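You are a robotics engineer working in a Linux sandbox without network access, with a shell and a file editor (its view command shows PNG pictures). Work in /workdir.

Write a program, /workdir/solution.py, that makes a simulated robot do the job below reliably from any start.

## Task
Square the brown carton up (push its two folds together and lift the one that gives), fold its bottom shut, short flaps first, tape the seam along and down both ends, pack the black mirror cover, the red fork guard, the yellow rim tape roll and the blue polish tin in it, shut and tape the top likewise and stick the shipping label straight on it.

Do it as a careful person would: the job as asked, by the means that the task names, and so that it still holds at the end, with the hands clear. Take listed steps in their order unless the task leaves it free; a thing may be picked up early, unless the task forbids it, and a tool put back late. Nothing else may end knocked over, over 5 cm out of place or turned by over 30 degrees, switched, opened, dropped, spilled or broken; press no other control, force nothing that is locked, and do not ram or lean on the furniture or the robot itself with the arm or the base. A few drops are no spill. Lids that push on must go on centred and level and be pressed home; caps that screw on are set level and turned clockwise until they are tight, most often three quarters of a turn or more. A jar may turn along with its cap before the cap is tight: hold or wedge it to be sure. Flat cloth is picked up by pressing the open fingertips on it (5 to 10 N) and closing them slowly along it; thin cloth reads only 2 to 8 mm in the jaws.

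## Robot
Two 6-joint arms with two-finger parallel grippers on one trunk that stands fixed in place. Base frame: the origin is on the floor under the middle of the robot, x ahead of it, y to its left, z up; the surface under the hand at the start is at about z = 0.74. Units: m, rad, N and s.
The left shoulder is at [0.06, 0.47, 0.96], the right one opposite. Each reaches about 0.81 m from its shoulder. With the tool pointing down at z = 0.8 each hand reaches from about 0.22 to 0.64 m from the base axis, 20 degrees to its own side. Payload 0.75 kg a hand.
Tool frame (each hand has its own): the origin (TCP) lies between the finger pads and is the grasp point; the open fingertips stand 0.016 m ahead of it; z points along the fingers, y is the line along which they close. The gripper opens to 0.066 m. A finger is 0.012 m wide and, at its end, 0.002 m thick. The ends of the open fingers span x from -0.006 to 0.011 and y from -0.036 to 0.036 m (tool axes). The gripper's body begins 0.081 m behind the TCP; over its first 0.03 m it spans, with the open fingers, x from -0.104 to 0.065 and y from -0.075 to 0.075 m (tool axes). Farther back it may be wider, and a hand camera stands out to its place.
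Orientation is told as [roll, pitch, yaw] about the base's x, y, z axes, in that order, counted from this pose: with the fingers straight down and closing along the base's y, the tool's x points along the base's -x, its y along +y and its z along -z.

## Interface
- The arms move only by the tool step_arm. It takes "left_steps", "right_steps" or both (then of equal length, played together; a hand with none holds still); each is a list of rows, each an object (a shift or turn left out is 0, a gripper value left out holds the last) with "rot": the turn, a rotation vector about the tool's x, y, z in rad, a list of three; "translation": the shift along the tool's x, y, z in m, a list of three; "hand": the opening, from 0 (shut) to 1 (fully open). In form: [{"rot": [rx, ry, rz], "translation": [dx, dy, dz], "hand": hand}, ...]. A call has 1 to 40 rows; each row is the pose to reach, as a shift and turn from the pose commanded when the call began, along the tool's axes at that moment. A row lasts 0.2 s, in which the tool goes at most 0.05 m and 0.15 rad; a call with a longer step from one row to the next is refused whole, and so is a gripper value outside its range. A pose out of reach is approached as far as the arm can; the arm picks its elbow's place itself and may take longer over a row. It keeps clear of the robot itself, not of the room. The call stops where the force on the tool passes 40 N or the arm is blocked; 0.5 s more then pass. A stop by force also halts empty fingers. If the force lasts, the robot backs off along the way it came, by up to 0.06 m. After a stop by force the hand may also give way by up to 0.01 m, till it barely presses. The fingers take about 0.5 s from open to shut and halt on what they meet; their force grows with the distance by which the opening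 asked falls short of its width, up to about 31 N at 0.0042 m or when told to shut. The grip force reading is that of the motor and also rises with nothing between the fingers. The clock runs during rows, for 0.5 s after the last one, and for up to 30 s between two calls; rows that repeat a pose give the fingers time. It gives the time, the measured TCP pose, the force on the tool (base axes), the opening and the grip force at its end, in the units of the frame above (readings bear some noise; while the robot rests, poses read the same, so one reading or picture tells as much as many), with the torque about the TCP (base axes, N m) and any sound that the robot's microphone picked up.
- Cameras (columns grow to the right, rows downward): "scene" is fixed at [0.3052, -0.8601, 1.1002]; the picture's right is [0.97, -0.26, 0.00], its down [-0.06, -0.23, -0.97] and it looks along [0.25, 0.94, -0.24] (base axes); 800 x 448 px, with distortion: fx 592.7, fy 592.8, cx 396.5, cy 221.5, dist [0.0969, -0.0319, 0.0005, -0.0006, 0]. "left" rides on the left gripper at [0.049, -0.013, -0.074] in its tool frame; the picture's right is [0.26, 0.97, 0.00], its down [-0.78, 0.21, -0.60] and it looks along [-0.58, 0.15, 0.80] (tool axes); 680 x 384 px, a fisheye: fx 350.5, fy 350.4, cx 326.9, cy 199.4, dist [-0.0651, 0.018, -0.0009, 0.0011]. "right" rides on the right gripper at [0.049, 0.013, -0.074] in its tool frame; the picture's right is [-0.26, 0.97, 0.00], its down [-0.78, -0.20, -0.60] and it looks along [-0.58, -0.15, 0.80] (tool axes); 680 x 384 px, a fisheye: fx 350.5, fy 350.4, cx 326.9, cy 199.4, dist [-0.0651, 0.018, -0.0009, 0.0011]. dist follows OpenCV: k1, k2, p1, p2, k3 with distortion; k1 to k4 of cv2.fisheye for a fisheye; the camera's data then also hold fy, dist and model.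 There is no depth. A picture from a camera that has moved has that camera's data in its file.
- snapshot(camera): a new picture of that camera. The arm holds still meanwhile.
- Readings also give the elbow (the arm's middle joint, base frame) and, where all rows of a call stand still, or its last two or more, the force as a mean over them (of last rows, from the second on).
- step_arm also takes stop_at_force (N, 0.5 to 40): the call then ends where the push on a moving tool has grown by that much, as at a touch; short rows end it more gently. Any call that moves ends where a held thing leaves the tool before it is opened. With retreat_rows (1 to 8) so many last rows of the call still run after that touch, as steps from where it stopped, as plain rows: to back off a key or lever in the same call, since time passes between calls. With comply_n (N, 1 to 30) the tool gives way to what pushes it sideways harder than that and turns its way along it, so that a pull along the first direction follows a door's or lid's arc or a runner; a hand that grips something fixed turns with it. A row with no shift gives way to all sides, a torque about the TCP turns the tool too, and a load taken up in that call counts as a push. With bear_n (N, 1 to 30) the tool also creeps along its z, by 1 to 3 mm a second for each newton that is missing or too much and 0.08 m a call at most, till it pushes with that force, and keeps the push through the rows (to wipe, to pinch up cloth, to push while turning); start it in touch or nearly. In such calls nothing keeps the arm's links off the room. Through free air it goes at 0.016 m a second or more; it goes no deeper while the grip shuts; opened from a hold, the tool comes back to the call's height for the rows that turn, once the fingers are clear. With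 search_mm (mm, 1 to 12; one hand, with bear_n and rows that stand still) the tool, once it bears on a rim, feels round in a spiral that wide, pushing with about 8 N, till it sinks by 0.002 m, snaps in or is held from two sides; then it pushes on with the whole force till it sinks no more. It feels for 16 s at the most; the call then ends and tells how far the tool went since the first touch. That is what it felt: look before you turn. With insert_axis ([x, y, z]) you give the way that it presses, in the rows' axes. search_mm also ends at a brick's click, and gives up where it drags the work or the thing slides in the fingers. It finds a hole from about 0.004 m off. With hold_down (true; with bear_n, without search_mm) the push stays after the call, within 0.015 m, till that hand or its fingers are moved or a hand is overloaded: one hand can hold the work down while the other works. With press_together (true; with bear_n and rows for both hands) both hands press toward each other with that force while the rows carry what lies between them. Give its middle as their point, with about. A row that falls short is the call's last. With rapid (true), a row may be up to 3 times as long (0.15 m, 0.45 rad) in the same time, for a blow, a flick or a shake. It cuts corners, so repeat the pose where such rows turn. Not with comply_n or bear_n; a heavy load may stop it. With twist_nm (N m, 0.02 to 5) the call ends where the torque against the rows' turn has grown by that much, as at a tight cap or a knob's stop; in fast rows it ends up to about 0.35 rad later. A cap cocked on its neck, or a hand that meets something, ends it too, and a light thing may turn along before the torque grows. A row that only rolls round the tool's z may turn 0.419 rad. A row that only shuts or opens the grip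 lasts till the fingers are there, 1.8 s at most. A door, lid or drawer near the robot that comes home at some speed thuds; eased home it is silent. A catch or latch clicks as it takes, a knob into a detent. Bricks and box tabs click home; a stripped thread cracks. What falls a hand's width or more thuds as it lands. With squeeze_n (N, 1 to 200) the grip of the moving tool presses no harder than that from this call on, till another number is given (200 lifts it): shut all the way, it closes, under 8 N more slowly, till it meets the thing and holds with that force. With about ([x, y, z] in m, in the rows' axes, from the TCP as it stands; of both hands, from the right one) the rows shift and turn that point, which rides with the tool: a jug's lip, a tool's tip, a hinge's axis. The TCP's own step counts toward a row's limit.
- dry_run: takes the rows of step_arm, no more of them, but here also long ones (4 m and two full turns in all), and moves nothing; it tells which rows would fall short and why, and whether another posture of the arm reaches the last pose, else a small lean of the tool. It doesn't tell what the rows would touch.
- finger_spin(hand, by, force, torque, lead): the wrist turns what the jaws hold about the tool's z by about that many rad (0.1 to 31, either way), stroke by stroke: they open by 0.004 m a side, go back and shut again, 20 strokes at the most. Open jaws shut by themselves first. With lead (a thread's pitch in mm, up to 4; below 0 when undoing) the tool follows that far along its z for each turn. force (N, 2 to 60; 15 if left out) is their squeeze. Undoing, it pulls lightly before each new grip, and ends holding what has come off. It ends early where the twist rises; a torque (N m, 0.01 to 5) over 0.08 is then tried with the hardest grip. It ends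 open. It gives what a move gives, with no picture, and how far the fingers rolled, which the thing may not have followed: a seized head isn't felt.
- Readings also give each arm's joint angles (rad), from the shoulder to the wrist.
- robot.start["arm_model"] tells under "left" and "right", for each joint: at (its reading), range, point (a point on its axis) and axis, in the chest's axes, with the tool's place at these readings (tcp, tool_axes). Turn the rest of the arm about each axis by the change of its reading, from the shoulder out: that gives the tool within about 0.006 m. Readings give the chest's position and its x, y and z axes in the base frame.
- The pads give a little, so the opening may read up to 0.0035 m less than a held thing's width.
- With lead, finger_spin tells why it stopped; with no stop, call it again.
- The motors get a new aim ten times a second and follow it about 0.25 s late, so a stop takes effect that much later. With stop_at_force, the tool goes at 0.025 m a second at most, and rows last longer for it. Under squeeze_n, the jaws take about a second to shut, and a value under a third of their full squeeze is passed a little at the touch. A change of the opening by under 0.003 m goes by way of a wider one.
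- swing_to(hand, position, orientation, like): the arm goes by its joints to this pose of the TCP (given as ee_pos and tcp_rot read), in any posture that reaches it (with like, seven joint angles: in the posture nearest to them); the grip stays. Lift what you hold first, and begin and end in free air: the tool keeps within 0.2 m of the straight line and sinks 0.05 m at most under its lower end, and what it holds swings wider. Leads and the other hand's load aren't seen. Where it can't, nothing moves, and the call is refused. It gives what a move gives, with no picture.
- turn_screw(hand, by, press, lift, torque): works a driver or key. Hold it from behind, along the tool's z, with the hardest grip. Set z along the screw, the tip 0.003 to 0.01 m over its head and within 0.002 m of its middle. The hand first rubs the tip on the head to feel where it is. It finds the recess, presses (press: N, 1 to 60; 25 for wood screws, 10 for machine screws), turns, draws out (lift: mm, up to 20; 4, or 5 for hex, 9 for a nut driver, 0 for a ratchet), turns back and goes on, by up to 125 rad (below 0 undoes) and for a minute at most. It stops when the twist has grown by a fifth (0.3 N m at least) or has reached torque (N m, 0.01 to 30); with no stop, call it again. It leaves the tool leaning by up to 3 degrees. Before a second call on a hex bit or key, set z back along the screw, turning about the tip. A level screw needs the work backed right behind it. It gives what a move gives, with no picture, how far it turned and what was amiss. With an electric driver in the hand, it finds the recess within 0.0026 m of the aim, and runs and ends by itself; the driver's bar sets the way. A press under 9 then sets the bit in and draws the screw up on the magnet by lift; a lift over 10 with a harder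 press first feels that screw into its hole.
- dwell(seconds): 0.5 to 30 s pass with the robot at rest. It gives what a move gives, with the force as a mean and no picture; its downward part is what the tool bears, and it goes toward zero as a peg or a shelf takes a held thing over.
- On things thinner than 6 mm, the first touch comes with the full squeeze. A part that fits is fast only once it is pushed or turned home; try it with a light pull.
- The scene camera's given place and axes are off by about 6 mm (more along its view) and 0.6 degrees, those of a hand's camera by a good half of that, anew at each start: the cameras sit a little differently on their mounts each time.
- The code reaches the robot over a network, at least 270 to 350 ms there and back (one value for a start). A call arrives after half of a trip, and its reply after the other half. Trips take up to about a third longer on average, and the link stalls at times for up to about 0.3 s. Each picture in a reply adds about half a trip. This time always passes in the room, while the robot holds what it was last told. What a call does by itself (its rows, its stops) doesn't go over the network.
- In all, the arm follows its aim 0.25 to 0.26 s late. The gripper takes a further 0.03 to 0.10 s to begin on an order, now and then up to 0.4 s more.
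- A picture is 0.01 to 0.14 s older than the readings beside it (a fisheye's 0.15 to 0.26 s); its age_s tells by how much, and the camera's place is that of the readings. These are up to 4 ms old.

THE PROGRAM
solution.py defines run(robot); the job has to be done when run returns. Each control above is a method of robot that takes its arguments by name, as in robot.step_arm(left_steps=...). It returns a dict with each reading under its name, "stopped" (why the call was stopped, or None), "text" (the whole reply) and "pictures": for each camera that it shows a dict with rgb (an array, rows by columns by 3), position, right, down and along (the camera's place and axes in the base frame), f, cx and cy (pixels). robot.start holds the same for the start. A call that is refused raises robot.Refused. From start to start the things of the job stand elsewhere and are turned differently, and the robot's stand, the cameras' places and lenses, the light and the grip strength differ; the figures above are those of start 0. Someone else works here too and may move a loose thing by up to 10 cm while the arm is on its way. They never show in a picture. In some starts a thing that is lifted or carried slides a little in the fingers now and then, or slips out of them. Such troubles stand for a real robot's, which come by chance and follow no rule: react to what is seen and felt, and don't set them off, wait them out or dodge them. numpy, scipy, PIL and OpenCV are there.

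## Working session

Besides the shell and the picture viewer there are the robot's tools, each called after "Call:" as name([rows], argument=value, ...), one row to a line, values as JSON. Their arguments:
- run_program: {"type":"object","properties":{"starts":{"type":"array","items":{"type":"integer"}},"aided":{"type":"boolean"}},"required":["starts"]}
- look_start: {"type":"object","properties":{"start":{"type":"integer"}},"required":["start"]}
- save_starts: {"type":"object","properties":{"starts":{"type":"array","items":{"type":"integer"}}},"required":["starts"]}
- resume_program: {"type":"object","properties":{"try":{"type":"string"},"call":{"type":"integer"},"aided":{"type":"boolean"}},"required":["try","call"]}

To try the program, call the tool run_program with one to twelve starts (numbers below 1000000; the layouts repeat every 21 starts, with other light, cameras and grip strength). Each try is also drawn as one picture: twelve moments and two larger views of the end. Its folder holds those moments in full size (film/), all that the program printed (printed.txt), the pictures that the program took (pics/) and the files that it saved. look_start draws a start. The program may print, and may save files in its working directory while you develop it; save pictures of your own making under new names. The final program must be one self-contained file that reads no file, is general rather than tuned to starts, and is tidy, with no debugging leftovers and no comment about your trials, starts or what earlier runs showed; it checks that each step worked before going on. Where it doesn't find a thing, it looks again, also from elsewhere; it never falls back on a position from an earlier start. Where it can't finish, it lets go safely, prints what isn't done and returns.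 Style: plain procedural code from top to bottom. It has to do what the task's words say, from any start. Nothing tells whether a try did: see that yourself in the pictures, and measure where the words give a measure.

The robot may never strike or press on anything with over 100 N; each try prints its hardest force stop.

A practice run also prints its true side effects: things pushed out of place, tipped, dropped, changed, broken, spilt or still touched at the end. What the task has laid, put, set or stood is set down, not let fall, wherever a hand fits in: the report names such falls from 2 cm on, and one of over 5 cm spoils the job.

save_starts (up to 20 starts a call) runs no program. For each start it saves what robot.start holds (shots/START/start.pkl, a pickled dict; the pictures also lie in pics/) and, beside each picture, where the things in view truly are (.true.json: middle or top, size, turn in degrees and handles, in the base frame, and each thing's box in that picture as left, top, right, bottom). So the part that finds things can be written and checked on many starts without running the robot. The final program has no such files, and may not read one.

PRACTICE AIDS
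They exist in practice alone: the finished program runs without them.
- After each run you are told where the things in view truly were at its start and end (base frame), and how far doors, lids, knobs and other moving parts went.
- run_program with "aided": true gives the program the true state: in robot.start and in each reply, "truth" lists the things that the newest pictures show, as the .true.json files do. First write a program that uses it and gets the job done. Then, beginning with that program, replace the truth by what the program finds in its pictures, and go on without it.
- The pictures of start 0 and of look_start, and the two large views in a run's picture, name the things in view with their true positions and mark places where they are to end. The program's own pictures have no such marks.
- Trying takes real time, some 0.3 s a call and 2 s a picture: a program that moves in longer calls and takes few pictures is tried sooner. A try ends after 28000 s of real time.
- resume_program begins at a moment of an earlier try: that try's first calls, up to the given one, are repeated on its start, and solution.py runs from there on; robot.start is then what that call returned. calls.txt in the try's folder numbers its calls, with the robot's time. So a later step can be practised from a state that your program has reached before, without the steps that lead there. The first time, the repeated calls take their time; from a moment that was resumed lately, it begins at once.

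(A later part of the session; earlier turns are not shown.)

Call:
run_program(starts=[11,12,13,15,16,17,19,20,9,10,18,5], aided=true)

```text
start 11: the program ran to its end; ended at 998 s after 408 calls; force stops 0; side effects: none; picture: runs/071_start11/film.png
truly, at the start (base frame, m): brown carton middle [0.299, 0.18, 0.742], turned -89.0 degrees; black mirror cover middle [0.553, 0.352, 0.755], turned 3.0 degrees; brown carton inside top [0.254, 0.179, 0.818], turned -89.0 degrees; red fork guard middle [0.315, 0.454, 0.753], turned 25.0 degrees; yellow rim tape roll middle [0.622, 0.435, 0.75], turned -134.0 degrees; blue polish tin middle [0.534, 0.205, 0.754], turned -145.0 degrees; shipping label middle [0.588, -0.155, 0.815], turned -86.0 degrees; brown carton back wall middle [0.301, 0.03, 0.751], turned to 178.0 degrees (shut 90.0, open 0.0); brown carton back bottom flap middle [0.212, 0.029, 0.751], turned to 0.0 degrees (shut 90.0, open 0.0); brown carton back top flap middle [0.39, 0.031, 0.751], turned to 0.0 degrees (shut 90.0, open 0.0); brown carton front bottom flap middle [0.21, 0.179, 0.742], turned to 0.0 degrees (shut 90.0, open 0.0); brown carton left wall middle [0.299, 0.21, 0.748], turned to 2.0 degrees (shut 90.0, open 0.0); brown carton front top flap middle [0.388, 0.181, 0.742], turned to 0.0 degrees (shut 90.0, open 0.0); brown carton left bottom flap middle [0.214, 0.209, 0.748], turned to 0.0 degrees (shut 90.0, open 0.0); brown carton left top flap middle [0.384, 0.211, 0.748], turned to 0.0 degrees (shut 90.0, open 0.0); red tape gun middle [0.376, -0.252, 0.769], turned 6.0 degrees
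truly, at the end (base frame, m): brown carton middle [0.382, 0.043, 0.792], turned -20.0 degrees; shipping label middle [0.343, -0.06, 0.845], turned -110.0 degrees; red tail lamp middle [0.391, -0.554, 0.76], turned -90.0 degrees; red tail lens middle [0.233, -0.565, 0.752], turned -90.0 degrees; red lamp lead middle [0.325, -0.608, 0.761]; red tape gun middle [0.376, -0.255, 0.769], turned 6.0 degrees; lead board middle [0.417, -0.592, 0.749], turned -90.0 degrees; green lamp lead middle [0.454, -0.608, 0.761]; red plug middle [0.391, -0.659, 0.764], turned -90.0 degrees; orange indicator lens middle [0.233, -0.665, 0.754], turned -90.0 degrees; green indicator lamp middle [0.521, -0.554, 0.76], turned -90.0 degrees; brown carton back wall middle [0.332, -0.102, 0.792], turned to 91.7 degrees (shut 90.0, open 0.0); brown carton back top flap middle [0.346, -0.066, 0.843], turned to 90.3 degrees (shut 90.0, open 0.0); green plug middle [0.521, -0.659, 0.764], turned -90.0 degrees; brown carton right top flap middle [0.421, -0.054, 0.839], turned to 90.9 degrees (shut 90.0, open 0.0)
truly, parts that move: brown carton back wall turns from 90 (shut) to 0 (open) degrees: 178 at the start, 46.1 to 178 on the way, 91.7 at the end; brown carton back bottom flap turns from 90 (shut) to 0 (open) degrees: 0 at the start, -68.3 to 90.3 on the way, 90 at the end; brown carton back top flap turns from 90 (shut) to 0 (open) degrees: 0 at the start, -68.5 to 90.3 on the way, 90.3 at the end; brown carton front bottom flap turns from 90 (shut) to 0 (open) degrees: 0 at the start, -68.7 to 90.4 on the way, 90 at the end; brown carton left wall turns from 90 (shut) to 0 (open) degrees: 2 at the start, 2 to 133.9 on the way, 88.3 at the end; brown carton front top flap turns from 90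 (shut) to 0 (open) degrees: 0 at the start, -68.2 to 90.3 on the way, 90.3 at the end; brown carton left bottom flap turns from 90 (shut) to 0 (open) degrees: 0 at the start, 0 to 150.5 on the way, 89.7 at the end; brown carton left top flap turns from 90 (shut) to 0 (open) degrees: 0 at the start, 0 to 141 on the way, 90 at the end

start 12: the program ran to its end; ended at 983 s after 429 calls; force stops 0; side effects: ct label is still touched; picture: runs/071_start12/film.png
truly, at the start (base frame, m): brown carton middle [0.431, 0.087, 0.742], turned -92.0 degrees; black mirror cover middle [0.305, 0.249, 0.755], turned -178.0 degrees; brown carton inside top [0.387, 0.089, 0.818], turned -92.0 degrees; red fork guard middle [0.467, 0.389, 0.753], turned 66.0 degrees; yellow rim tape roll middle [0.312, 0.422, 0.75], turned 31.0 degrees; blue polish tin middle [0.316, 0.319, 0.754], turned -177.0 degrees; shipping label middle [0.657, -0.249, 0.815], turned -58.0 degrees; brown carton back bottom flap middle [0.337, -0.059, 0.751], turned to 0.0 degrees (shut 90.0, open 0.0); brown carton front bottom flap middle [0.343, 0.091, 0.742], turned to 0.0 degrees (shut 90.0, open 0.0); brown carton right bottom flap middle [0.34, -0.089, 0.744], turned to -0.0 degrees (shut 90.0, open 0.0); brown carton left bottom flap middle [0.348, 0.121, 0.748], turned to 0.0 degrees (shut 90.0, open 0.0); brown carton back wall middle [0.426, -0.062, 0.751], turned to 178.0 degrees (shut 90.0, open 0.0); brown carton right wall middle [0.425, -0.093, 0.744], turned to 2.0 degrees (shut 90.0, open 0.0); brown carton left wall middle [0.432, 0.118, 0.748], turned to 2.0 degrees (shut 90.0, open 0.0); brown carton back top flap middle [0.515, -0.066, 0.751], turned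 to 0.0 degrees (shut 90.0, open 0.0); brown carton right top flap middle [0.51, -0.095, 0.744], turned to -0.0 degrees (shut 90.0, open 0.0)
truly, at the end (base frame, m): brown carton middle [0.395, 0.033, 0.792], turned -24.0 degrees; shipping label middle [0.292, -0.454, 0.971], turned -68.0 degrees; red tape gun middle [0.404, -0.317, 0.769], turned 10.0 degrees; red tail lens middle [0.283, -0.665, 0.752], turned -90.0 degrees; red tail lamp middle [0.441, -0.654, 0.76], turned -90.0 degrees; brown carton back wall middle [0.336, -0.109, 0.792], turned to 91.8 degrees (shut 90.0, open 0.0); brown carton back top flap middle [0.352, -0.074, 0.843], turned to 90.2 degrees (shut 90.0, open 0.0); red lamp lead middle [0.374, -0.708, 0.761]; brown carton right top flap middle [0.428, -0.067, 0.839], turned to 90.2 degrees (shut 90.0, open 0.0); lead board middle [0.467, -0.692, 0.749], turned -90.0 degrees; orange indicator lens middle [0.283, -0.765, 0.754], turned -90.0 degrees
truly, parts that move: brown carton back bottom flap turns from 90 (shut) to 0 (open) degrees: 0 at the start, -68.7 to 90.3 on the way, 90 at the end; brown carton front bottom flap turns from 90 (shut) to 0 (open) degrees: 0 at the start, -68.5 to 90.3 on the way, 90.1 at the end; brown carton right bottom flap turns from 90 (shut) to 0 (open) degrees: -0 at the start, -0 to 141.5 on the way, 89.7 at the end; brown carton left bottom flap turns from 90 (shut) to 0 (open) degrees: 0 at the start, 0 to 148.1 on the way, 89.7 at the end; brown carton back wall turns from 90 (shut) to 0 (open) degrees: 178 at the start, 45 to 178 on the way, 91.8 at the end; brown carton right wall turns from 90 (shut) to 0 (open) degrees: 2 at the start, 2 to 135 on the way, 88.2 at the end; brown carton left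 wall turns from 90 (shut) to 0 (open) degrees: 2 at the start, 2 to 135 on the way, 88.2 at the end; brown carton back top flap turns from 90 (shut) to 0 (open) degrees: 0 at the start, -68.7 to 90.3 on the way, 90.2 at the end
Stopped: the label was not found. Not done: labelling.

start 13: the program ran to its end; ended at 1065 s after 423 calls; force stops 0; side effects: none; picture: runs/071_start13/film.png
truly, at the start (base frame, m): brown carton middle [0.361, 0.133, 0.742], turned -85.0 degrees; black mirror cover middle [0.515, 0.543, 0.755], turned 175.0 degrees; brown carton inside top [0.316, 0.129, 0.818], turned -85.0 degrees; red fork guard middle [0.318, 0.329, 0.753], turned -37.0 degrees; yellow rim tape roll middle [0.523, 0.417, 0.75], turned 155.0 degrees; blue polish tin middle [0.314, 0.492, 0.754], turned -142.0 degrees; shipping label middle [0.593, -0.215, 0.815], turned -70.0 degrees; brown carton back bottom flap middle [0.284, -0.024, 0.751], turned to 0.0 degrees (shut 90.0, open 0.0); brown carton front bottom flap middle [0.272, 0.126, 0.742], turned to 0.0 degrees (shut 90.0, open 0.0); brown carton left bottom flap middle [0.274, 0.156, 0.748], turned to 0.0 degrees (shut 90.0, open 0.0); brown carton back wall middle [0.373, -0.016, 0.751], turned to 178.0 degrees (shut 90.0, open 0.0); brown carton right bottom flap middle [0.291, -0.053, 0.744], turned to -0.0 degrees (shut 90.0, open 0.0); brown carton left wall middle [0.358, 0.163, 0.748], turned to 2.0 degrees (shut 90.0, open 0.0); brown carton right wall middle [0.375, -0.047, 0.744], turned to 2.0 degrees (shut 90.0, open 0.0); brown carton back top flap middle [0.462, -0.009, 0.751], turned to 0.0 degrees (shut 90.0, open 0.0); brown carton front top flap middle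 [0.449, 0.14, 0.742], turned to 0.0 degrees (shut 90.0, open 0.0)
truly, at the end (base frame, m): brown carton middle [0.384, 0.031, 0.792], turned -22.0 degrees; shipping label middle [0.341, -0.071, 0.845], turned -113.0 degrees; red tape gun middle [0.344, -0.3, 0.769], turned 12.0 degrees; red tail lamp middle [0.391, -0.604, 0.76], turned -90.0 degrees; red tail lens middle [0.233, -0.615, 0.752], turned -90.0 degrees; red lamp lead middle [0.324, -0.658, 0.761]; lead board middle [0.417, -0.642, 0.749], turned -90.0 degrees; green lamp lead middle [0.454, -0.658, 0.761]; brown carton back wall middle [0.329, -0.113, 0.792], turned to 91.6 degrees (shut 90.0, open 0.0); green indicator lamp middle [0.521, -0.604, 0.76], turned -90.0 degrees; brown carton back top flap middle [0.344, -0.078, 0.843], turned to 90.3 degrees (shut 90.0, open 0.0); red plug middle [0.391, -0.709, 0.764], turned -90.0 degrees; orange indicator lens middle [0.233, -0.715, 0.754], turned -90.0 degrees; brown carton right top flap middle [0.42, -0.068, 0.839], turned to 90.1 degrees (shut 90.0, open 0.0); brown carton right wall middle [0.455, -0.082, 0.792], turned to 88.4 degrees (shut 90.0, open 0.0)
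truly, parts that move: brown carton back bottom flap turns from 90 (shut) to 0 (open) degrees: 0 at the start, -68.1 to 90.3 on the way, 90 at the end; brown carton front bottom flap turns from 90 (shut) to 0 (open) degrees: 0 at the start, -69.1 to 90.3 on the way, 90 at the end; brown carton left bottom flap turns from 90 (shut) to 0 (open) degrees: 0 at the start, 0 to 147.7 on the way, 89.7 at the end; brown carton back wall turns from 90 (shut) to 0 (open) degrees: 178 at the start, 45.9 to 178 on the way, 91.6 at the end; brown carton right bottom flap turns from 90 (shut) to 0 (open) degrees: -0 at the start, -0 to 141.4 on the way, 89.7 at the end; brown carton left wall turns from 90 (shut) to 0 (open) degrees: 2 at the start, 2 to 134.1 on the way, 88.4 at the end; brown carton right wall turns from 90 (shut) to 0 (open) degrees: 2 at the start, 2 to 134.1 on the way, 88.4 at the end; brown carton back top flap turns from 90 (shut) to 0 (open) degrees: 0 at the start, -68.3 to 90.3 on the way, 90.3 at the end

start 15: the program ran to its end; ended at 1010 s after 403 calls; force stops 0; side effects: none; picture: runs/071_start15/film.png
truly, at the start (base frame, m): brown carton middle [0.314, 0.118, 0.742], turned -87.0 degrees; black mirror cover middle [0.27, 0.301, 0.755], turned -19.0 degrees; brown carton inside top [0.269, 0.116, 0.818], turned -87.0 degrees; red fork guard middle [0.35, 0.462, 0.753], turned 74.0 degrees; yellow rim tape roll middle [0.454, 0.338, 0.75], turned -158.0 degrees; blue polish tin middle [0.539, 0.148, 0.754], turned 147.0 degrees; shipping label middle [0.551, -0.213, 0.815], turned -97.0 degrees; brown carton back wall middle [0.323, -0.031, 0.751], turned to 178.0 degrees (shut 90.0, open 0.0); brown carton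 back top flap middle [0.411, -0.026, 0.751], turned to 0.0 degrees (shut 90.0, open 0.0); brown carton back bottom flap middle [0.234, -0.037, 0.751], turned to 0.0 degrees (shut 90.0, open 0.0); brown carton front top flap middle [0.403, 0.124, 0.742], turned to 0.0 degrees (shut 90.0, open 0.0); brown carton left wall middle [0.312, 0.148, 0.748], turned to 2.0 degrees (shut 90.0, open 0.0); brown carton left top flap middle [0.397, 0.154, 0.748], turned to 0.0 degrees (shut 90.0, open 0.0); brown carton front bottom flap middle [0.225, 0.113, 0.742], turned to 0.0 degrees (shut 90.0, open 0.0); brown carton left bottom flap middle [0.227, 0.143, 0.748], turned to 0.0 degrees (shut 90.0, open 0.0); label feeder middle [0.576, -0.216, 0.777], turned -97.0 degrees
truly, at the end (base frame, m): brown carton middle [0.378, 0.042, 0.792], turned -21.0 degrees; shipping label middle [0.337, -0.06, 0.845], turned -112.0 degrees; red tape gun middle [0.357, -0.345, 0.769], turned 12.0 degrees; red tail lamp middle [0.391, -0.654, 0.76], turned -90.0 degrees; red tail lens middle [0.233, -0.665, 0.752], turned -90.0 degrees; red lamp lead middle [0.324, -0.708, 0.761]; brown carton back wall middle [0.326, -0.103, 0.792], turned to 91.6 degrees (shut 90.0, open 0.0); brown carton back top flap middle [0.34, -0.067, 0.843], turned to 90.3 degrees (shut 90.0, open 0.0); lead board middle [0.417, -0.692, 0.749], turned -90.0 degrees; green indicator lamp middle [0.521, -0.654, 0.76], turned -90.0 degrees; green lamp lead middle [0.454, -0.708, 0.761]; brown carton right top flap middle [0.416, -0.056, 0.839], turned to 90.0 degrees (shut 90.0, open 0.0); label feeder middle [0.578, -0.215, 0.777], turned -98.0 degrees; red plug middle [0.391, -0.759, 0.764], turned -90.0 degrees
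truly, parts that move: brown carton back wall turns from 90 (shut) to 0 (open) degrees: 178 at the start, 45.3 to 178 on the way, 91.6 at the end; brown carton back top flap turns from 90 (shut) to 0 (open) degrees: 0 at the start, -68.4 to 90.3 on the way, 90.3 at the end; brown carton back bottom flap turns from 90 (shut) to 0 (open) degrees: 0 at the start, -68.2 to 90.3 on the way, 90 at the end; brown carton front top flap turns from 90 (shut) to 0 (open) degrees: 0 at the start, -68.8 to 90.3 on the way, 90.3 at the end; brown carton left wall turns from 90 (shut) to 0 (open) degrees: 2 at the start, 2 to 134.7 on the way, 88.4 at the end; brown carton left top flap turns from 90 (shut) to 0 (open) degrees: 0 at the start, 0 to 140.7 on the way, 90 at the end; brown carton front bottom flap turns from 90 (shut) to 0 (open) degrees: 0 at the start, -69.1 to 90.3 on the way, 90 at the end; brown carton left bottom flap turns from 90 (shut) to 0 (open) degrees: 0 at the start, 0 to 148.4 on the way, 89.7 at the end

start 16: the program ran to its end; ended at 1024 s after 409 calls; force stops 0; side effects: none; picture: runs/071_start16/film.png
truly, at the start (base frame, m): brown carton middle [0.353, 0.094, 0.742], turned -95.0 degrees; black mirror cover middle [0.299, 0.36, 0.755], turned -97.0 degrees; brown carton inside top [0.308, 0.098, 0.818], turned -95.0 degrees; red fork guard middle [0.464, 0.446, 0.753], turned -76.0 degrees; yellow rim tape roll middle [0.558, 0.063, 0.75], turned -164.0 degrees; blue polish tin middle [0.559, 0.338, 0.754], turned -55.0 degrees; shipping label middle [0.598, -0.277, 0.815], turned -96.0 degrees; brown carton back wall middle [0.339, -0.056, 0.751], turned to 178.0 degrees (shut 90.0, open 0.0); brown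 carton back top flap middle [0.427, -0.064, 0.751], turned to 0.0 degrees (shut 90.0, open 0.0); brown carton back bottom flap middle [0.25, -0.047, 0.751], turned to 0.0 degrees (shut 90.0, open 0.0); brown carton left wall middle [0.355, 0.124, 0.748], turned to 2.0 degrees (shut 90.0, open 0.0); brown carton front top flap middle [0.441, 0.086, 0.742], turned to 0.0 degrees (shut 90.0, open 0.0); brown carton front bottom flap middle [0.264, 0.102, 0.742], turned to 0.0 degrees (shut 90.0, open 0.0); brown carton left top flap middle [0.44, 0.116, 0.748], turned to 0.0 degrees (shut 90.0, open 0.0); brown carton left bottom flap middle [0.271, 0.132, 0.748], turned to 0.0 degrees (shut 90.0, open 0.0); red tape gun middle [0.409, -0.289, 0.769], turned 18.0 degrees
truly, at the end (base frame, m): brown carton middle [0.391, 0.037, 0.792], turned -23.0 degrees; shipping label middle [0.346, -0.063, 0.845], turned -113.0 degrees; red tape gun middle [0.407, -0.295, 0.769], turned 13.0 degrees; red tail lens middle [0.283, -0.665, 0.752], turned -90.0 degrees; red tail lamp middle [0.441, -0.654, 0.76], turned -90.0 degrees; brown carton back wall middle [0.334, -0.105, 0.792], turned to 91.3 degrees (shut 90.0, open 0.0); red lamp lead middle [0.374, -0.708, 0.761]; brown carton back top flap middle [0.349, -0.07, 0.843], turned to 90.3 degrees (shut 90.0, open 0.0); lead board middle [0.467, -0.692, 0.749], turned -90.0 degrees; brown carton right top flap middle [0.426, -0.062, 0.839], turned to 90.3 degrees (shut 90.0, open 0.0); orange indicator lens middle [0.283, -0.765, 0.754], turned -90.0 degrees
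truly, parts that move: brown carton back wall turns from 90 (shut) to 0 (open) degrees: 178 at the start, 45 to 178 on the way, 91.3 at the end; brown carton back top flap turns from 90 (shut) to 0 (open) degrees: 0 at the start, -68.2 to 90.3 on the way, 90.3 at the end; brown carton back bottom flap turns from 90 (shut) to 0 (open) degrees: 0 at the start, -67.9 to 90.3 on the way, 90 at the end; brown carton left wall turns from 90 (shut) to 0 (open) degrees: 2 at the start, 2 to 135 on the way, 88.7 at the end; brown carton front top flap turns from 90 (shut) to 0 (open) degrees: 0 at the start, -69.4 to 90.3 on the way, 90.3 at the end; brown carton front bottom flap turns from 90 (shut) to 0 (open) degrees: 0 at the start, -69 to 90.4 on the way, 90 at the end; brown carton left top flap turns from 90 (shut) to 0 (open) degrees: 0 at the start, 0 to 139 on the way, 90 at the end; brown carton left bottom flap turns from 90 (shut) to 0 (open) degrees: 0 at the start, 0 to 150.7 on the way, 89.7 at the end

start 17: the program ran to its end; ended at 229 s after 128 calls; force stops 2, the hardest at 47 N; side effects: none; picture: runs/071_start17/film.png
truly, at the start (base frame, m): brown carton middle [0.382, 0.117, 0.742], turned -75.0 degrees; black mirror cover middle [0.26, 0.344, 0.755], turned 123.0 degrees; brown carton inside top [0.339, 0.105, 0.818], turned -75.0 degrees; red fork guard middle [0.588, 0.49, 0.753], turned 174.0 degrees; yellow rim tape roll middle [0.381, 0.337, 0.75], turned -26.0 degrees; blue polish tin middle [0.569, 0.293, 0.754], turned -117.0 degrees; shipping label middle [0.537, -0.187, 0.815], turned -92.0 degrees; brown carton back bottom flap middle [0.337, -0.051, 0.751], turned to 0.0 degrees (shut 90.0, open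 0.0); brown carton right bottom flap middle [0.349, -0.079, 0.744], turned to -0.0 degrees (shut 90.0, open 0.0); brown carton front bottom flap middle [0.297, 0.093, 0.742], turned to 0.0 degrees (shut 90.0, open 0.0); brown carton left bottom flap middle [0.293, 0.123, 0.748], turned to 0.0 degrees (shut 90.0, open 0.0); brown carton back wall middle [0.422, -0.027, 0.751], turned to 178.0 degrees (shut 90.0, open 0.0); brown carton right wall middle [0.431, -0.057, 0.744], turned to 2.0 degrees (shut 90.0, open 0.0); brown carton left wall middle [0.374, 0.146, 0.748], turned to 2.0 degrees (shut 90.0, open 0.0); brown carton back top flap middle [0.508, -0.004, 0.751], turned to 0.0 degrees (shut 90.0, open 0.0); brown carton right top flap middle [0.512, -0.034, 0.744], turned to -0.0 degrees (shut 90.0, open 0.0)
truly, at the end (base frame, m): brown carton middle [0.49, 0.136, 0.797], turned -99.0 degrees; black mirror cover middle [0.26, 0.344, 0.755], turned 123.0 degrees; red fork guard middle [0.588, 0.49, 0.753], turned 174.0 degrees; yellow rim tape roll middle [0.381, 0.337, 0.75], turned -26.0 degrees; blue polish tin middle [0.569, 0.293, 0.754], turned -117.0 degrees; shipping label middle [0.537, -0.187, 0.815], turned -92.0 degrees; red tape gun middle [0.398, -0.314, 0.769], turned 3.0 degrees; red tail lamp middle [0.391, -0.604, 0.76], turned -90.0 degrees; red tail lens middle [0.233, -0.615, 0.752], turned -90.0 degrees; red lamp lead middle [0.324, -0.658, 0.761]; brown carton left top flap middle [0.412, 0.184, 0.768], turned to 0.2 degrees (shut 90.0, open 0.0); brown carton front top flap middle [0.403, 0.15, 0.797], turned to 0.1 degrees (shut 90.0, open 0.0); lead board middle [0.417, -0.642, 0.749], turned -90.0 degrees; green lamp lead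 middle [0.454, -0.658, 0.761]; green indicator lamp middle [0.521, -0.604, 0.76], turned -90.0 degrees; red plug middle [0.391, -0.709, 0.764], turned -90.0 degrees
truly, parts that move: brown carton back bottom flap turns from 90 (shut) to 0 (open) degrees: 0 at the start, 0 to 0.8 on the way, 0.8 at the end; brown carton right bottom flap turns from 90 (shut) to 0 (open) degrees: -0 at the start, -0 to 0.2 on the way, 0.1 at the end; brown carton front bottom flap turns from 90 (shut) to 0 (open) degrees: 0 at the start, 0 to 0.4 on the way, 0.4 at the end; brown carton left bottom flap turns from 90 (shut) to 0 (open) degrees: 0 at the start, 0 to 0.5 on the way, 0.5 at the end; brown carton back wall turns from 90 (shut) to 0 (open) degrees: 178 at the start, 159.8 to 178 on the way, 159.8 at the end; brown carton right wall turns from 90 (shut) to 0 (open) degrees: 2 at the start, 2 to 20.2 on the way, 20.2 at the end; brown carton left wall turns from 90 (shut) to 0 (open) degrees: 2 at the start, 2 to 20.2 on the way, 20.2 at the end; brown carton back top flap turns from 90 (shut) to 0 (open) degrees: 0 at the start, 0 to 1.1 on the way, 1.1 at the end
Stopped: the carton could not be opened and stood up. Not done: squaring up, folding the bottom, taping the bottom, packing, folding the top, taping the top, labelling.

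start 19: the program ran to its end; ended at 1049 s after 415 calls; force stops 0; side effects: none; picture: runs/071_start19/film.png
truly, at the start (base frame, m): brown carton middle [0.451, 0.124, 0.742], turned -84.0 degrees; black mirror cover middle [0.316, 0.342, 0.755], turned 67.0 degrees; brown carton inside top [0.407, 0.119, 0.818], turned -84.0 degrees; red fork guard middle [0.595, 0.296, 0.753], turned -69.0 degrees; yellow rim tape roll middle [0.542, 0.499, 0.75], turned 106.0 degrees; blue polish tin middle [0.452, 0.396, 0.754], turned -129.0 degrees; shipping label middle [0.672, -0.184, 0.815], turned -108.0 degrees; brown carton back bottom flap middle [0.378, -0.034, 0.751], turned to 0.0 degrees (shut 90.0, open 0.0); brown carton right bottom flap middle [0.386, -0.064, 0.744], turned to -0.0 degrees (shut 90.0, open 0.0); brown carton front bottom flap middle [0.363, 0.115, 0.742], turned to 0.0 degrees (shut 90.0, open 0.0); brown carton left bottom flap middle [0.363, 0.145, 0.748], turned to 0.0 degrees (shut 90.0, open 0.0); brown carton back wall middle [0.467, -0.025, 0.751], turned to 178.0 degrees (shut 90.0, open 0.0); brown carton left wall middle [0.448, 0.154, 0.748], turned to 2.0 degrees (shut 90.0, open 0.0); red tape gun middle [0.426, -0.22, 0.769], turned 10.0 degrees; brown carton back top flap middle [0.555, -0.016, 0.751], turned to 0.0 degrees (shut 90.0, open 0.0); brown carton front top flap middle [0.539, 0.133, 0.742], turned to 0.0 degrees (shut 90.0, open 0.0)
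truly, at the end (base frame, m): brown carton middle [0.395, 0.052, 0.792], turned -23.0 degrees; shipping label middle [0.352, -0.05, 0.845], turned -113.0 degrees; red tail lens middle [0.283, -0.615, 0.752], turned -90.0 degrees; red tail lamp middle [0.441, -0.604, 0.76], turned -90.0 degrees; red tape gun middle [0.44, -0.25, 0.769], turned 14.0 degrees; red lamp lead middle [0.374, -0.658, 0.761]; lead board middle [0.467, -0.642, 0.749], turned -90.0 degrees; orange indicator lens middle [0.283, -0.715, 0.754], turned -90.0 degrees; brown carton back wall middle [0.337, -0.09, 0.792], turned to 91.2 degrees (shut 90.0, open 0.0); brown carton back top flap middle [0.352, -0.055, 0.843], turned to 90.2 degrees (shut 90.0, open 0.0); green lamp lead middle [0.504, -0.658, 0.761]; red plug middle [0.441, -0.709, 0.764], turned -90.0 degrees; green indicator lamp middle [0.571, -0.604, 0.76], turned -90.0 degrees; brown carton right top flap middle [0.429, -0.047, 0.839], turned to 90.0 degrees (shut 90.0, open 0.0)
truly, parts that move: brown carton back bottom flap turns from 90 (shut) to 0 (open) degrees: 0 at the start, -68.4 to 90.3 on the way, 90 at the end; brown carton right bottom flap turns from 90 (shut) to 0 (open) degrees: -0 at the start, -0 to 141.6 on the way, 89.7 at the end; brown carton front bottom flap turns from 90 (shut) to 0 (open) degrees: 0 at the start, -68.7 to 90.3 on the way, 90 at the end; brown carton left bottom flap turns from 90 (shut) to 0 (open) degrees: 0 at the start, 0 to 146.6 on the way, 89.7 at the end; brown carton back wall turns from 90 (shut) to 0 (open) degrees: 178 at the start, 45.1 to 178 on the way, 91.2 at the end; brown carton left wall turns from 90 (shut) to 0 (open) degrees: 2 at the start, 2 to 134.9 on the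 way, 88.8 at the end; brown carton back top flap turns from 90 (shut) to 0 (open) degrees: 0 at the start, -68.4 to 90.3 on the way, 90.2 at the end; brown carton front top flap turns from 90 (shut) to 0 (open) degrees: 0 at the start, -69 to 90.3 on the way, 90.3 at the end

start 20: the program ran to its end; ended at 259 s after 148 calls; force stops 5, the hardest at 50 N; side effects: none; picture: runs/071_start20/film.png
truly, at the start (base frame, m): brown carton middle [0.412, 0.068, 0.742], turned -74.0 degrees; black mirror cover middle [0.336, 0.321, 0.755], turned -146.0 degrees; brown carton inside top [0.369, 0.056, 0.818], turned -74.0 degrees; red fork guard middle [0.284, 0.429, 0.753], turned 18.0 degrees; yellow rim tape roll middle [0.48, 0.331, 0.75], turned -144.0 degrees; blue polish tin middle [0.471, 0.444, 0.754], turned -120.0 degrees; shipping label middle [0.556, -0.264, 0.815], turned -75.0 degrees; brown carton front bottom flap middle [0.326, 0.044, 0.742], turned to 0.0 degrees (shut 90.0, open 0.0); brown carton back bottom flap middle [0.367, -0.101, 0.751], turned to 0.0 degrees (shut 90.0, open 0.0); brown carton left bottom flap middle [0.322, 0.074, 0.748], turned to 0.0 degrees (shut 90.0, open 0.0); brown carton right bottom flap middle [0.379, -0.128, 0.744], turned to -0.0 degrees (shut 90.0, open 0.0); brown carton back wall middle [0.453, -0.076, 0.751], turned to 178.0 degrees (shut 90.0, open 0.0); brown carton left wall middle [0.404, 0.097, 0.748], turned to 2.0 degrees (shut 90.0, open 0.0); brown carton right wall middle [0.461, -0.105, 0.744], turned to 2.0 degrees (shut 90.0, open 0.0); red tape gun middle [0.366, -0.262, 0.769], turned -6.0 degrees; brown carton left top flap middle [0.485, 0.12, 0.748],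 turned to 0.0 degrees (shut 90.0, open 0.0)
truly, at the end (base frame, m): brown carton middle [0.385, 0.169, 0.866], turned -91.0 degrees; black mirror cover middle [0.336, 0.321, 0.755], turned -146.0 degrees; brown carton inside top [0.462, 0.168, 0.911], turned -91.0 degrees; red fork guard middle [0.284, 0.429, 0.753], turned 18.0 degrees; yellow rim tape roll middle [0.48, 0.331, 0.75], turned -144.0 degrees; shipping label middle [0.561, -0.258, 0.815], turned -80.0 degrees; brown carton left bottom flap middle [0.422, 0.208, 0.951], turned to 0.1 degrees (shut 90.0, open 0.0); brown carton front bottom flap middle [0.386, 0.169, 0.955], turned to 1.0 degrees (shut 90.0, open 0.0); red tape gun middle [0.343, -0.286, 0.769], turned -16.0 degrees; brown carton left wall middle [0.422, 0.208, 0.866], turned to 26.5 degrees (shut 90.0, open 0.0); brown carton left top flap middle [0.422, 0.208, 0.782], turned to 0.0 degrees (shut 90.0, open 0.0); red tail lamp middle [0.391, -0.654, 0.76], turned -90.0 degrees; brown carton front top flap middle [0.385, 0.169, 0.778], turned to 0.6 degrees (shut 90.0, open 0.0); red tail lens middle [0.233, -0.665, 0.752], turned -90.0 degrees; red lamp lead middle [0.325, -0.708, 0.761]; lead board middle [0.417, -0.692, 0.749], turned -90.0 degrees
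truly, parts that move: brown carton front bottom flap turns from 90 (shut) to 0 (open) degrees: 0 at the start, 0 to 1.1 on the way, 1 at the end; brown carton back bottom flap turns from 90 (shut) to 0 (open) degrees: 0 at the start, 0 to 0.2 on the way, 0.2 at the end; brown carton left bottom flap turns from 90 (shut) to 0 (open) degrees: 0 at the start, 0 to 0.2 on the way, 0.1 at the end; brown carton right bottom flap turns from 90 (shut) to 0 (open) degrees: -0 at the start, -0 to 1.6 on the way, 1.2 at the end; brown carton back wall turns from 90 (shut) to 0 (open) degrees: 178 at the start, 144.7 to 178 on the way, 153.5 at the end; brown carton left wall turns from 90 (shut) to 0 (open) degrees: 2 at the start, 2 to 35.3 on the way, 26.5 at the end; brown carton right wall turns from 90 (shut) to 0 (open) degrees: 2 at the start, 2 to 35.3 on the way, 26.5 at the end; brown carton left top flap turns from 90 (shut) to 0 (open) degrees: 0 at the start, 0 to 0 on the way, 0 at the end
Stopped: the carton could not be opened and stood up. Not done: squaring up, folding the bottom, taping the bottom, packing, folding the top, taping the top, labelling.

start 9: the program ran to its end; ended at 990 s after 401 calls; force stops 0; side effects: none; picture: runs/071_start9/film.png
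truly, at the start (base frame, m): black mirror cover middle [0.297, 0.239, 0.755], turned 155.0 degrees; brown carton inside top [0.44, 0.128, 0.818], turned -102.0 degrees; red fork guard middle [0.406, 0.431, 0.753], turned -61.0 degrees; yellow rim tape roll middle [0.465, 0.293, 0.75], turned 30.0 degrees; blue polish tin middle [0.556, 0.283, 0.754], turned 104.0 degrees; shipping label middle [0.621, -0.235, 0.815], turned -85.0 degrees; brown carton left bottom flap middle [0.406, 0.165, 0.748], turned to 0.0 degrees (shut 90.0, open 0.0); brown carton back bottom flap middle [0.366, -0.01, 0.751], turned to 0.0 degrees (shut 90.0, open 0.0); brown carton front bottom flap middle [0.396, 0.137, 0.742], turned to 0.0 degrees (shut 90.0, open 0.0); brown carton left wall middle [0.489, 0.148, 0.748], turned to 2.0 degrees (shut 90.0, open 0.0); brown carton back wall middle [0.453, -0.028, 0.751], turned to 178.0 degrees (shut 90.0, open 0.0); brown carton left top flap middle [0.573, 0.13, 0.748], turned to 0.0 degrees (shut 90.0, open 0.0); brown carton back top flap middle [0.54, -0.047, 0.751], turned to 0.0 degrees (shut 90.0, open 0.0); red tape gun middle [0.382, -0.307, 0.769], turned 25.0 degrees; brown carton front top flap middle [0.57, 0.1, 0.742], turned to 0.0 degrees (shut 90.0, open 0.0)
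truly, at the end (base frame, m): brown carton middle [0.379, 0.036, 0.792], turned -21.0 degrees; shipping label middle [0.339, -0.067, 0.845], turned -111.0 degrees; red tape gun middle [0.383, -0.317, 0.769], turned 13.0 degrees; red tail lamp middle [0.391, -0.654, 0.76], turned -90.0 degrees; red tail lens middle [0.233, -0.665, 0.752], turned -90.0 degrees; brown carton back wall middle [0.327, -0.108, 0.792], turned to 91.6 degrees (shut 90.0, open 0.0); red lamp lead middle [0.325, -0.708, 0.761]; brown carton back top flap middle [0.341, -0.073, 0.843], turned to 90.3 degrees (shut 90.0, open 0.0); lead board middle [0.417, -0.692, 0.749], turned -90.0 degrees; green indicator lamp middle [0.521, -0.654, 0.76], turned -90.0 degrees; brown carton right top flap middle [0.417, -0.062, 0.839], turned to 90.0 degrees (shut 90.0, open 0.0); green lamp lead middle [0.454, -0.708, 0.761]; red plug middle [0.391, -0.759, 0.764], turned -90.0 degrees; orange indicator lens middle [0.233, -0.765, 0.754], turned -90.0 degrees
truly, parts that move: brown carton left bottom flap turns from 90 (shut) to 0 (open) degrees: 0 at the start, 0 to 148.3 on the way, 89.7 at the end; brown carton back bottom flap turns from 90 (shut) to 0 (open) degrees: 0 at the start, -68.3 to 90.3 on the way, 90 at the end; brown carton front bottom flap turns from 90 (shut) to 0 (open) degrees: 0 at the start, -68.9 to 90.3 on the way, 90 at the end; brown carton left wall turns from 90 (shut) to 0 (open) degrees: 2 at the start, 2 to 135 on the way, 88.4 at the end; brown carton back wall turns from 90 (shut) to 0 (open) degrees: 178 at the start, 45 to 178 on the way, 91.6 at the end; brown carton left top flap turns from 90 (shut) to 0 (open) degrees: 0 at the start, 0 to 140.8 on the way,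 90 at the end; brown carton back top flap turns from 90 (shut) to 0 (open) degrees: 0 at the start, -68.6 to 90.3 on the way, 90.3 at the end; brown carton front top flap turns from 90 (shut) to 0 (open) degrees: 0 at the start, -69.2 to 90.3 on the way, 90.3 at the end

start 10: the program ran to its end; ended at 1073 s after 455 calls; force stops 0; side effects: none; picture: runs/071_start10/film.png
truly, at the start (base frame, m): brown carton middle [0.28, 0.09, 0.742], turned -92.0 degrees; black mirror cover middle [0.605, 0.302, 0.755], turned 92.0 degrees; brown carton inside top [0.236, 0.091, 0.818], turned -92.0 degrees; red fork guard middle [0.392, 0.352, 0.753], turned 111.0 degrees; yellow rim tape roll middle [0.509, 0.228, 0.75], turned 40.0 degrees; blue polish tin middle [0.557, 0.44, 0.754], turned -116.0 degrees; shipping label middle [0.561, -0.272, 0.815], turned -87.0 degrees; brown carton left top flap middle [0.366, 0.118, 0.748], turned to 0.0 degrees (shut 90.0, open 0.0); brown carton left wall middle [0.281, 0.12, 0.748], turned to 2.0 degrees (shut 90.0, open 0.0); brown carton back wall middle [0.276, -0.06, 0.751], turned to 178.0 degrees (shut 90.0, open 0.0); brown carton back top flap middle [0.364, -0.063, 0.751], turned to 0.0 degrees (shut 90.0, open 0.0); brown carton front top flap middle [0.369, 0.087, 0.742], turned to 0.0 degrees (shut 90.0, open 0.0); brown carton back bottom flap middle [0.187, -0.057, 0.751], turned to 0.0 degrees (shut 90.0, open 0.0); brown carton left bottom flap middle [0.196, 0.123, 0.748], turned to 0.0 degrees (shut 90.0, open 0.0); brown carton front bottom flap middle [0.191, 0.093, 0.742], turned to 0.0 degrees (shut 90.0, open 0.0); red tape gun middle [0.356, -0.287, 0.769], turned 7.0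 degrees
truly, at the end (base frame, m): brown carton middle [0.381, 0.043, 0.792], turned -22.0 degrees; shipping label middle [0.337, -0.054, 0.845], turned -112.0 degrees; red tape gun middle [0.355, -0.291, 0.769], turned 6.0 degrees; red tail lamp middle [0.391, -0.654, 0.76], turned -90.0 degrees; red tail lens middle [0.233, -0.665, 0.752], turned -90.0 degrees; red lamp lead middle [0.325, -0.708, 0.761]; brown carton back wall middle [0.328, -0.101, 0.792], turned to 91.9 degrees (shut 90.0, open 0.0); brown carton back top flap middle [0.342, -0.066, 0.843], turned to 90.3 degrees (shut 90.0, open 0.0); lead board middle [0.417, -0.692, 0.749], turned -90.0 degrees; label feeder middle [0.588, -0.27, 0.777], turned -87.0 degrees; green indicator lamp middle [0.521, -0.654, 0.76], turned -90.0 degrees; green lamp lead middle [0.454, -0.708, 0.761]; brown carton right top flap middle [0.418, -0.056, 0.838], turned to 91.3 degrees (shut 90.0, open 0.0); red plug middle [0.391, -0.759, 0.764], turned -90.0 degrees; orange indicator lens middle [0.233, -0.765, 0.754], turned -90.0 degrees
truly, parts that move: brown carton left top flap turns from 90 (shut) to 0 (open) degrees: 0 at the start, 0 to 142 on the way, 90 at the end; brown carton left wall turns from 90 (shut) to 0 (open) degrees: 2 at the start, 2 to 135 on the way, 88.1 at the end; brown carton back wall turns from 90 (shut) to 0 (open) degrees: 178 at the start, 45 to 178 on the way, 91.9 at the end; brown carton back top flap turns from 90 (shut) to 0 (open) degrees: 0 at the start, -68.7 to 90.3 on the way, 90.3 at the end; brown carton front top flap turns from 90 (shut) to 0 (open) degrees: 0 at the start, -69.4 to 90.3 on the way, 90.3 at the end; brown carton back bottom flap turns from 90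 (shut) to 0 (open) degrees: 0 at the start, -68.4 to 90.3 on the way, 90 at the end; brown carton left bottom flap turns from 90 (shut) to 0 (open) degrees: 0 at the start, -1.2 to 148.6 on the way, 89.7 at the end; brown carton front bottom flap turns from 90 (shut) to 0 (open) degrees: 0 at the start, -69.1 to 90.3 on the way, 90 at the end

start 18: the program ran to its end; ended at 1005 s after 421 calls; force stops 0; side effects: none; picture: runs/071_start18/film.png
truly, at the start (base frame, m): brown carton middle [0.399, 0.101, 0.742], turned -116.0 degrees; black mirror cover middle [0.441, 0.306, 0.755], turned -25.0 degrees; brown carton inside top [0.359, 0.12, 0.818], turned -116.0 degrees; red fork guard middle [0.445, 0.477, 0.753], turned 87.0 degrees; yellow rim tape roll middle [0.654, 0.16, 0.75], turned -158.0 degrees; blue polish tin middle [0.608, 0.375, 0.754], turned 42.0 degrees; shipping label middle [0.677, -0.231, 0.815], turned -101.0 degrees; brown carton back bottom flap middle [0.254, 0.005, 0.751], turned to 0.0 degrees (shut 90.0, open 0.0); brown carton back wall middle [0.334, -0.034, 0.751], turned to 178.0 degrees (shut 90.0, open 0.0); brown carton back top flap middle [0.414, -0.073, 0.751], turned to 0.0 degrees (shut 90.0, open 0.0); brown carton front bottom flap middle [0.319, 0.139, 0.742], turned to 0.0 degrees (shut 90.0, open 0.0); brown carton left bottom flap middle [0.336, 0.165, 0.748], turned to 0.0 degrees (shut 90.0, open 0.0); brown carton left wall middle [0.412, 0.128, 0.748], turned to 2.0 degrees (shut 90.0, open 0.0); brown carton front top flap middle [0.479, 0.062, 0.742], turned to 0.0 degrees (shut 90.0, open 0.0); brown carton left top flap middle [0.489, 0.09, 0.748], turned to 0.0 degrees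 (shut 90.0, open 0.0); red tape gun middle [0.422, -0.297, 0.769], turned 1.0 degrees
truly, at the end (base frame, m): brown carton middle [0.392, 0.044, 0.792], turned -23.0 degrees; shipping label middle [0.348, -0.055, 0.845], turned -114.0 degrees; red tape gun middle [0.421, -0.3, 0.769], turned 1.0 degrees; red tail lens middle [0.283, -0.665, 0.752], turned -90.0 degrees; red tail lamp middle [0.441, -0.654, 0.76], turned -90.0 degrees; red lamp lead middle [0.374, -0.708, 0.761]; brown carton back wall middle [0.334, -0.098, 0.792], turned to 91.3 degrees (shut 90.0, open 0.0); brown carton back top flap middle [0.35, -0.063, 0.843], turned to 90.3 degrees (shut 90.0, open 0.0); lead board middle [0.467, -0.692, 0.749], turned -90.0 degrees; brown carton right top flap middle [0.426, -0.055, 0.839], turned to 90.0 degrees (shut 90.0, open 0.0); orange indicator lens middle [0.283, -0.765, 0.754], turned -90.0 degrees; green lamp lead middle [0.504, -0.708, 0.761]
truly, parts that move: brown carton back bottom flap turns from 90 (shut) to 0 (open) degrees: 0 at the start, -68.5 to 90.3 on the way, 90 at the end; brown carton back wall turns from 90 (shut) to 0 (open) degrees: 178 at the start, 47.8 to 178 on the way, 91.3 at the end; brown carton back top flap turns from 90 (shut) to 0 (open) degrees: 0 at the start, -69 to 90.3 on the way, 90.3 at the end; brown carton front bottom flap turns from 90 (shut) to 0 (open) degrees: 0 at the start, -69.4 to 90.3 on the way, 90 at the end; brown carton left bottom flap turns from 90 (shut) to 0 (open) degrees: 0 at the start, 0 to 147 on the way, 89.7 at the end; brown carton left wall turns from 90 (shut) to 0 (open) degrees: 2 at the start, 2 to 132.3 on the way, 88.7 at the end; brown carton front top flap turns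 from 90 (shut) to 0 (open) degrees: 0 at the start, -69.7 to 90.3 on the way, 90.3 at the end; brown carton left top flap turns from 90 (shut) to 0 (open) degrees: 0 at the start, 0 to 139.9 on the way, 90 at the end

start 5: the program ran to its end; ended at 1045 s after 430 calls; force stops 0; side effects: none; picture: runs/071_start5/film.png
truly, at the start (base frame, m): brown carton middle [0.314, 0.093, 0.742], turned -91.0 degrees; black mirror cover middle [0.288, 0.297, 0.755], turned -59.0 degrees; brown carton inside top [0.27, 0.094, 0.818], turned -91.0 degrees; red fork guard middle [0.497, 0.375, 0.753], turned 151.0 degrees; yellow rim tape roll middle [0.523, 0.058, 0.75], turned -84.0 degrees; blue polish tin middle [0.463, 0.49, 0.754], turned 11.0 degrees; shipping label middle [0.56, -0.274, 0.815], turned -100.0 degrees; brown carton left wall middle [0.315, 0.123, 0.748], turned to 2.0 degrees (shut 90.0, open 0.0); brown carton left top flap middle [0.4, 0.122, 0.748], turned to 0.0 degrees (shut 90.0, open 0.0); brown carton back wall middle [0.312, -0.057, 0.751], turned to 178.0 degrees (shut 90.0, open 0.0); brown carton back bottom flap middle [0.223, -0.056, 0.751], turned to 0.0 degrees (shut 90.0, open 0.0); brown carton right wall middle [0.311, -0.087, 0.744], turned to 2.0 degrees (shut 90.0, open 0.0); brown carton right bottom flap middle [0.226, -0.086, 0.744], turned to -0.0 degrees (shut 90.0, open 0.0); brown carton left bottom flap middle [0.23, 0.124, 0.748], turned to 0.0 degrees (shut 90.0, open 0.0); brown carton back top flap middle [0.401, -0.058, 0.751], turned to 0.0 degrees (shut 90.0, open 0.0); brown carton front top flap middle [0.403, 0.091, 0.742], turned to 0.0 degrees (shut 90.0, open 0.0)
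truly, at the end (base frame, m): brown carton middle [0.376, 0.017, 0.792], turned -30.0 degrees; shipping label middle [0.321, -0.075, 0.845], turned -122.0 degrees; red tape gun middle [0.353, -0.301, 0.769], turned 13.0 degrees; red tail lamp middle [0.391, -0.654, 0.76], turned -90.0 degrees; red tail lens middle [0.233, -0.665, 0.752], turned -90.0 degrees; brown carton back top flap middle [0.323, -0.086, 0.843], turned to 90.3 degrees (shut 90.0, open 0.0); brown carton back wall middle [0.304, -0.119, 0.792], turned to 91.7 degrees (shut 90.0, open 0.0); red lamp lead middle [0.324, -0.708, 0.761]; brown carton right top flap middle [0.399, -0.086, 0.839], turned to 90.0 degrees (shut 90.0, open 0.0); lead board middle [0.417, -0.692, 0.749], turned -90.0 degrees; label feeder middle [0.587, -0.278, 0.777], turned -101.0 degrees; green indicator lamp middle [0.521, -0.654, 0.76], turned -90.0 degrees; brown carton right wall middle [0.433, -0.104, 0.792], turned to 88.3 degrees (shut 90.0, open 0.0); green lamp lead middle [0.454, -0.708, 0.761]; red plug middle [0.391, -0.759, 0.764], turned -90.0 degrees; orange indicator lens middle [0.233, -0.765, 0.754], turned -90.0 degrees
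truly, parts that move: brown carton left wall turns from 90 (shut) to 0 (open) degrees: 2 at the start, 2 to 134.9 on the way, 88.3 at the end; brown carton left top flap turns from 90 (shut) to 0 (open) degrees: 0 at the start, 0 to 140.7 on the way, 90 at the end; brown carton back wall turns from 90 (shut) to 0 (open) degrees: 178 at the start, 45.1 to 178 on the way, 91.7 at the end; brown carton back bottom flap turns from 90 (shut) to 0 (open) degrees: 0 at the start, -68.7 to 90.3 on the way, 90 at the end; brown carton right wall turns from 90 (shut) to 0 (open) degrees: 2 at the start, 2 to 134.9 on the way, 88.3 at the end; brown carton right bottom flap turns from 90 (shut) to 0 (open) degrees: -0 at the start, -0 to 141.7 on the way, 89.7 at the end; brown carton left bottom flap turns from 90 (shut) to 0 (open) degrees: 0 at the start, 0 to 148.1 on the way, 89.7 at the end; brown carton back top flap turns from 90 (shut) to 0 (open) degrees: 0 at the start, -69 to 90.3 on the way, 90.3 at the end
```

```bash
cd /workdir; ./sm 071 150 10
```

```text
== /workdir/runs/071_start10 455 calls
  < #46 push_folds = False 
  < #64 push_folds = False 
== /workdir/runs/071_start11 408 calls
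== /workdir/runs/071_start12 429 calls
    < #250 lies_inside = False 
   !! #394 ['right hand out of reach, approached as far as the arm can: row 5 (row 5: joint 6 at its end (1 is at the shoulder); short by 0.01 m and 0
    ~ #394 False R e[0 0 0] F[ 4  2 -1]
Stopped: the label was not found. Not done: labelling.
== /workdir/runs/071_start13 423 calls
   !! #174 ["right hand out of reach, approached as far as the arm can: row 13 (row 13: the arm would meet the robot's body; short by 0.008 m and 0.0 
      ~ #174 False R e[0 0 0] F[ 0 -1 -2]
   !! #261 ['stopped in row 9 (left hand): the held thing left the tool; the commanded pose is now the measured one']
      ~ #261 False L e[0 0 0] F[-6  1 -1]
    < #266 lies_inside = False 
   !! #370 ["right hand out of reach, approached as far as the arm can: row 13 (row 13: the arm would meet the robot's body; short by 0.008 m and 0.0 
      ~ #370 False R e[0 0 0] F[ 0 -1 -1]
== /workdir/runs/071_start15 403 calls
== /workdir/runs/071_start16 409 calls
== /workdir/runs/071_start17 128 calls
   !! #42 ['stopped in row 2 (right hand): the force on the tool passed its limit at 40 N (the readings are from after the stop); the commanded pose i
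      ~ #42 False L e[0 0 0] F[ 1 -1  0] R e[0 0 0] F[ 6  4 -2]
  < #46 push_folds = False 
   !! #59 ['stopped in row 6 (right hand): the force on the tool passed its limit at 47 N (the readings are from after the stop); the commanded pose i
      ~ #59 False L e[0 0 0] F[ 1  0 -4] R e[0 0 0] F[-4 -2  5]
  < #64 push_folds = False 
  < #105 find_standing = None | BBF 0, BTF 1, BW 159, carton [0.49  0.136 0.797] y-99.0 t180, FTF 0, LTF 0, LW 20, RBF 0, RTF 0, RW 20
    < #110 fit_lying = None | BTF 1, BW 159, carton [0.49  0.136 0.797] y-99.0 t180, FTF 0, LTF 0, LW 20, RBF 0, RTF 0, RW 20
    < #110 fit_lying = None | BTF 1, BW 159, carton [0.49  0.136 0.797] y-99.0 t180, FTF 0, LTF 0, LW 20, RBF 0, RTF 0, RW 20
    < #110 fit_lying = None | BTF 1, BW 159, carton [0.49  0.136 0.797] y-99.0 t180, FTF 0, LTF 0, LW 20, RBF 0, RTF 0, RW 20
Stopped: the carton could not be opened and stood up. Not done: squaring up, folding the bottom, taping the bottom, packing, folding the top, taping the top, labelling.
== /workdir/runs/071_start18 421 calls
== /workdir/runs/071_start19 415 calls
== /workdir/runs/071_start20 148 calls
  < #46 push_folds = False 
   !! #60 ['stopped in row 2 (right hand): the force on the tool passed its limit at 41 N (the readings are from after the stop); the commanded pose i
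      ~ #60 False L e[0 0 0] F[-2  1  5] R e[0 0 0] F[-4 -4  7]
   !! #61 ['stopped in row 5 (right hand): the force on the tool passed its limit at 41 N (the readings are from after the stop); the commanded pose i
      ~ #61 False L e[0 0 0] F[ 2 -1 -1] R e[0 0 0] F[-3 -1  6]
   !! #62 ['stopped in row 6 (right hand): the force on the tool passed its limit at 40 N (the readings are from after the stop); the commanded pose i
      ~ #62 False L e[0 0 0] F[-1  1  0] R e[0 0 0] F[ 2  2 -2]
  < #64 push_folds = False 
   !! #77 ['stopped in row 6 (right hand): the force on the tool passed its limit at 50 N (the readings are from after the stop); the commanded pose i
      ~ #77 False L e[0 0 0] F[ 2 -2 -3] R e[0 0 0] F[-6 -3  7]
Stopped: the carton could not be opened and stood up. Not done: squaring up, folding the bottom, taping the bottom, packing, folding the top, taping the top, labelling.
== /workdir/runs/071_start5 429 calls
== /workdir/runs/071_start9 401 calls
```

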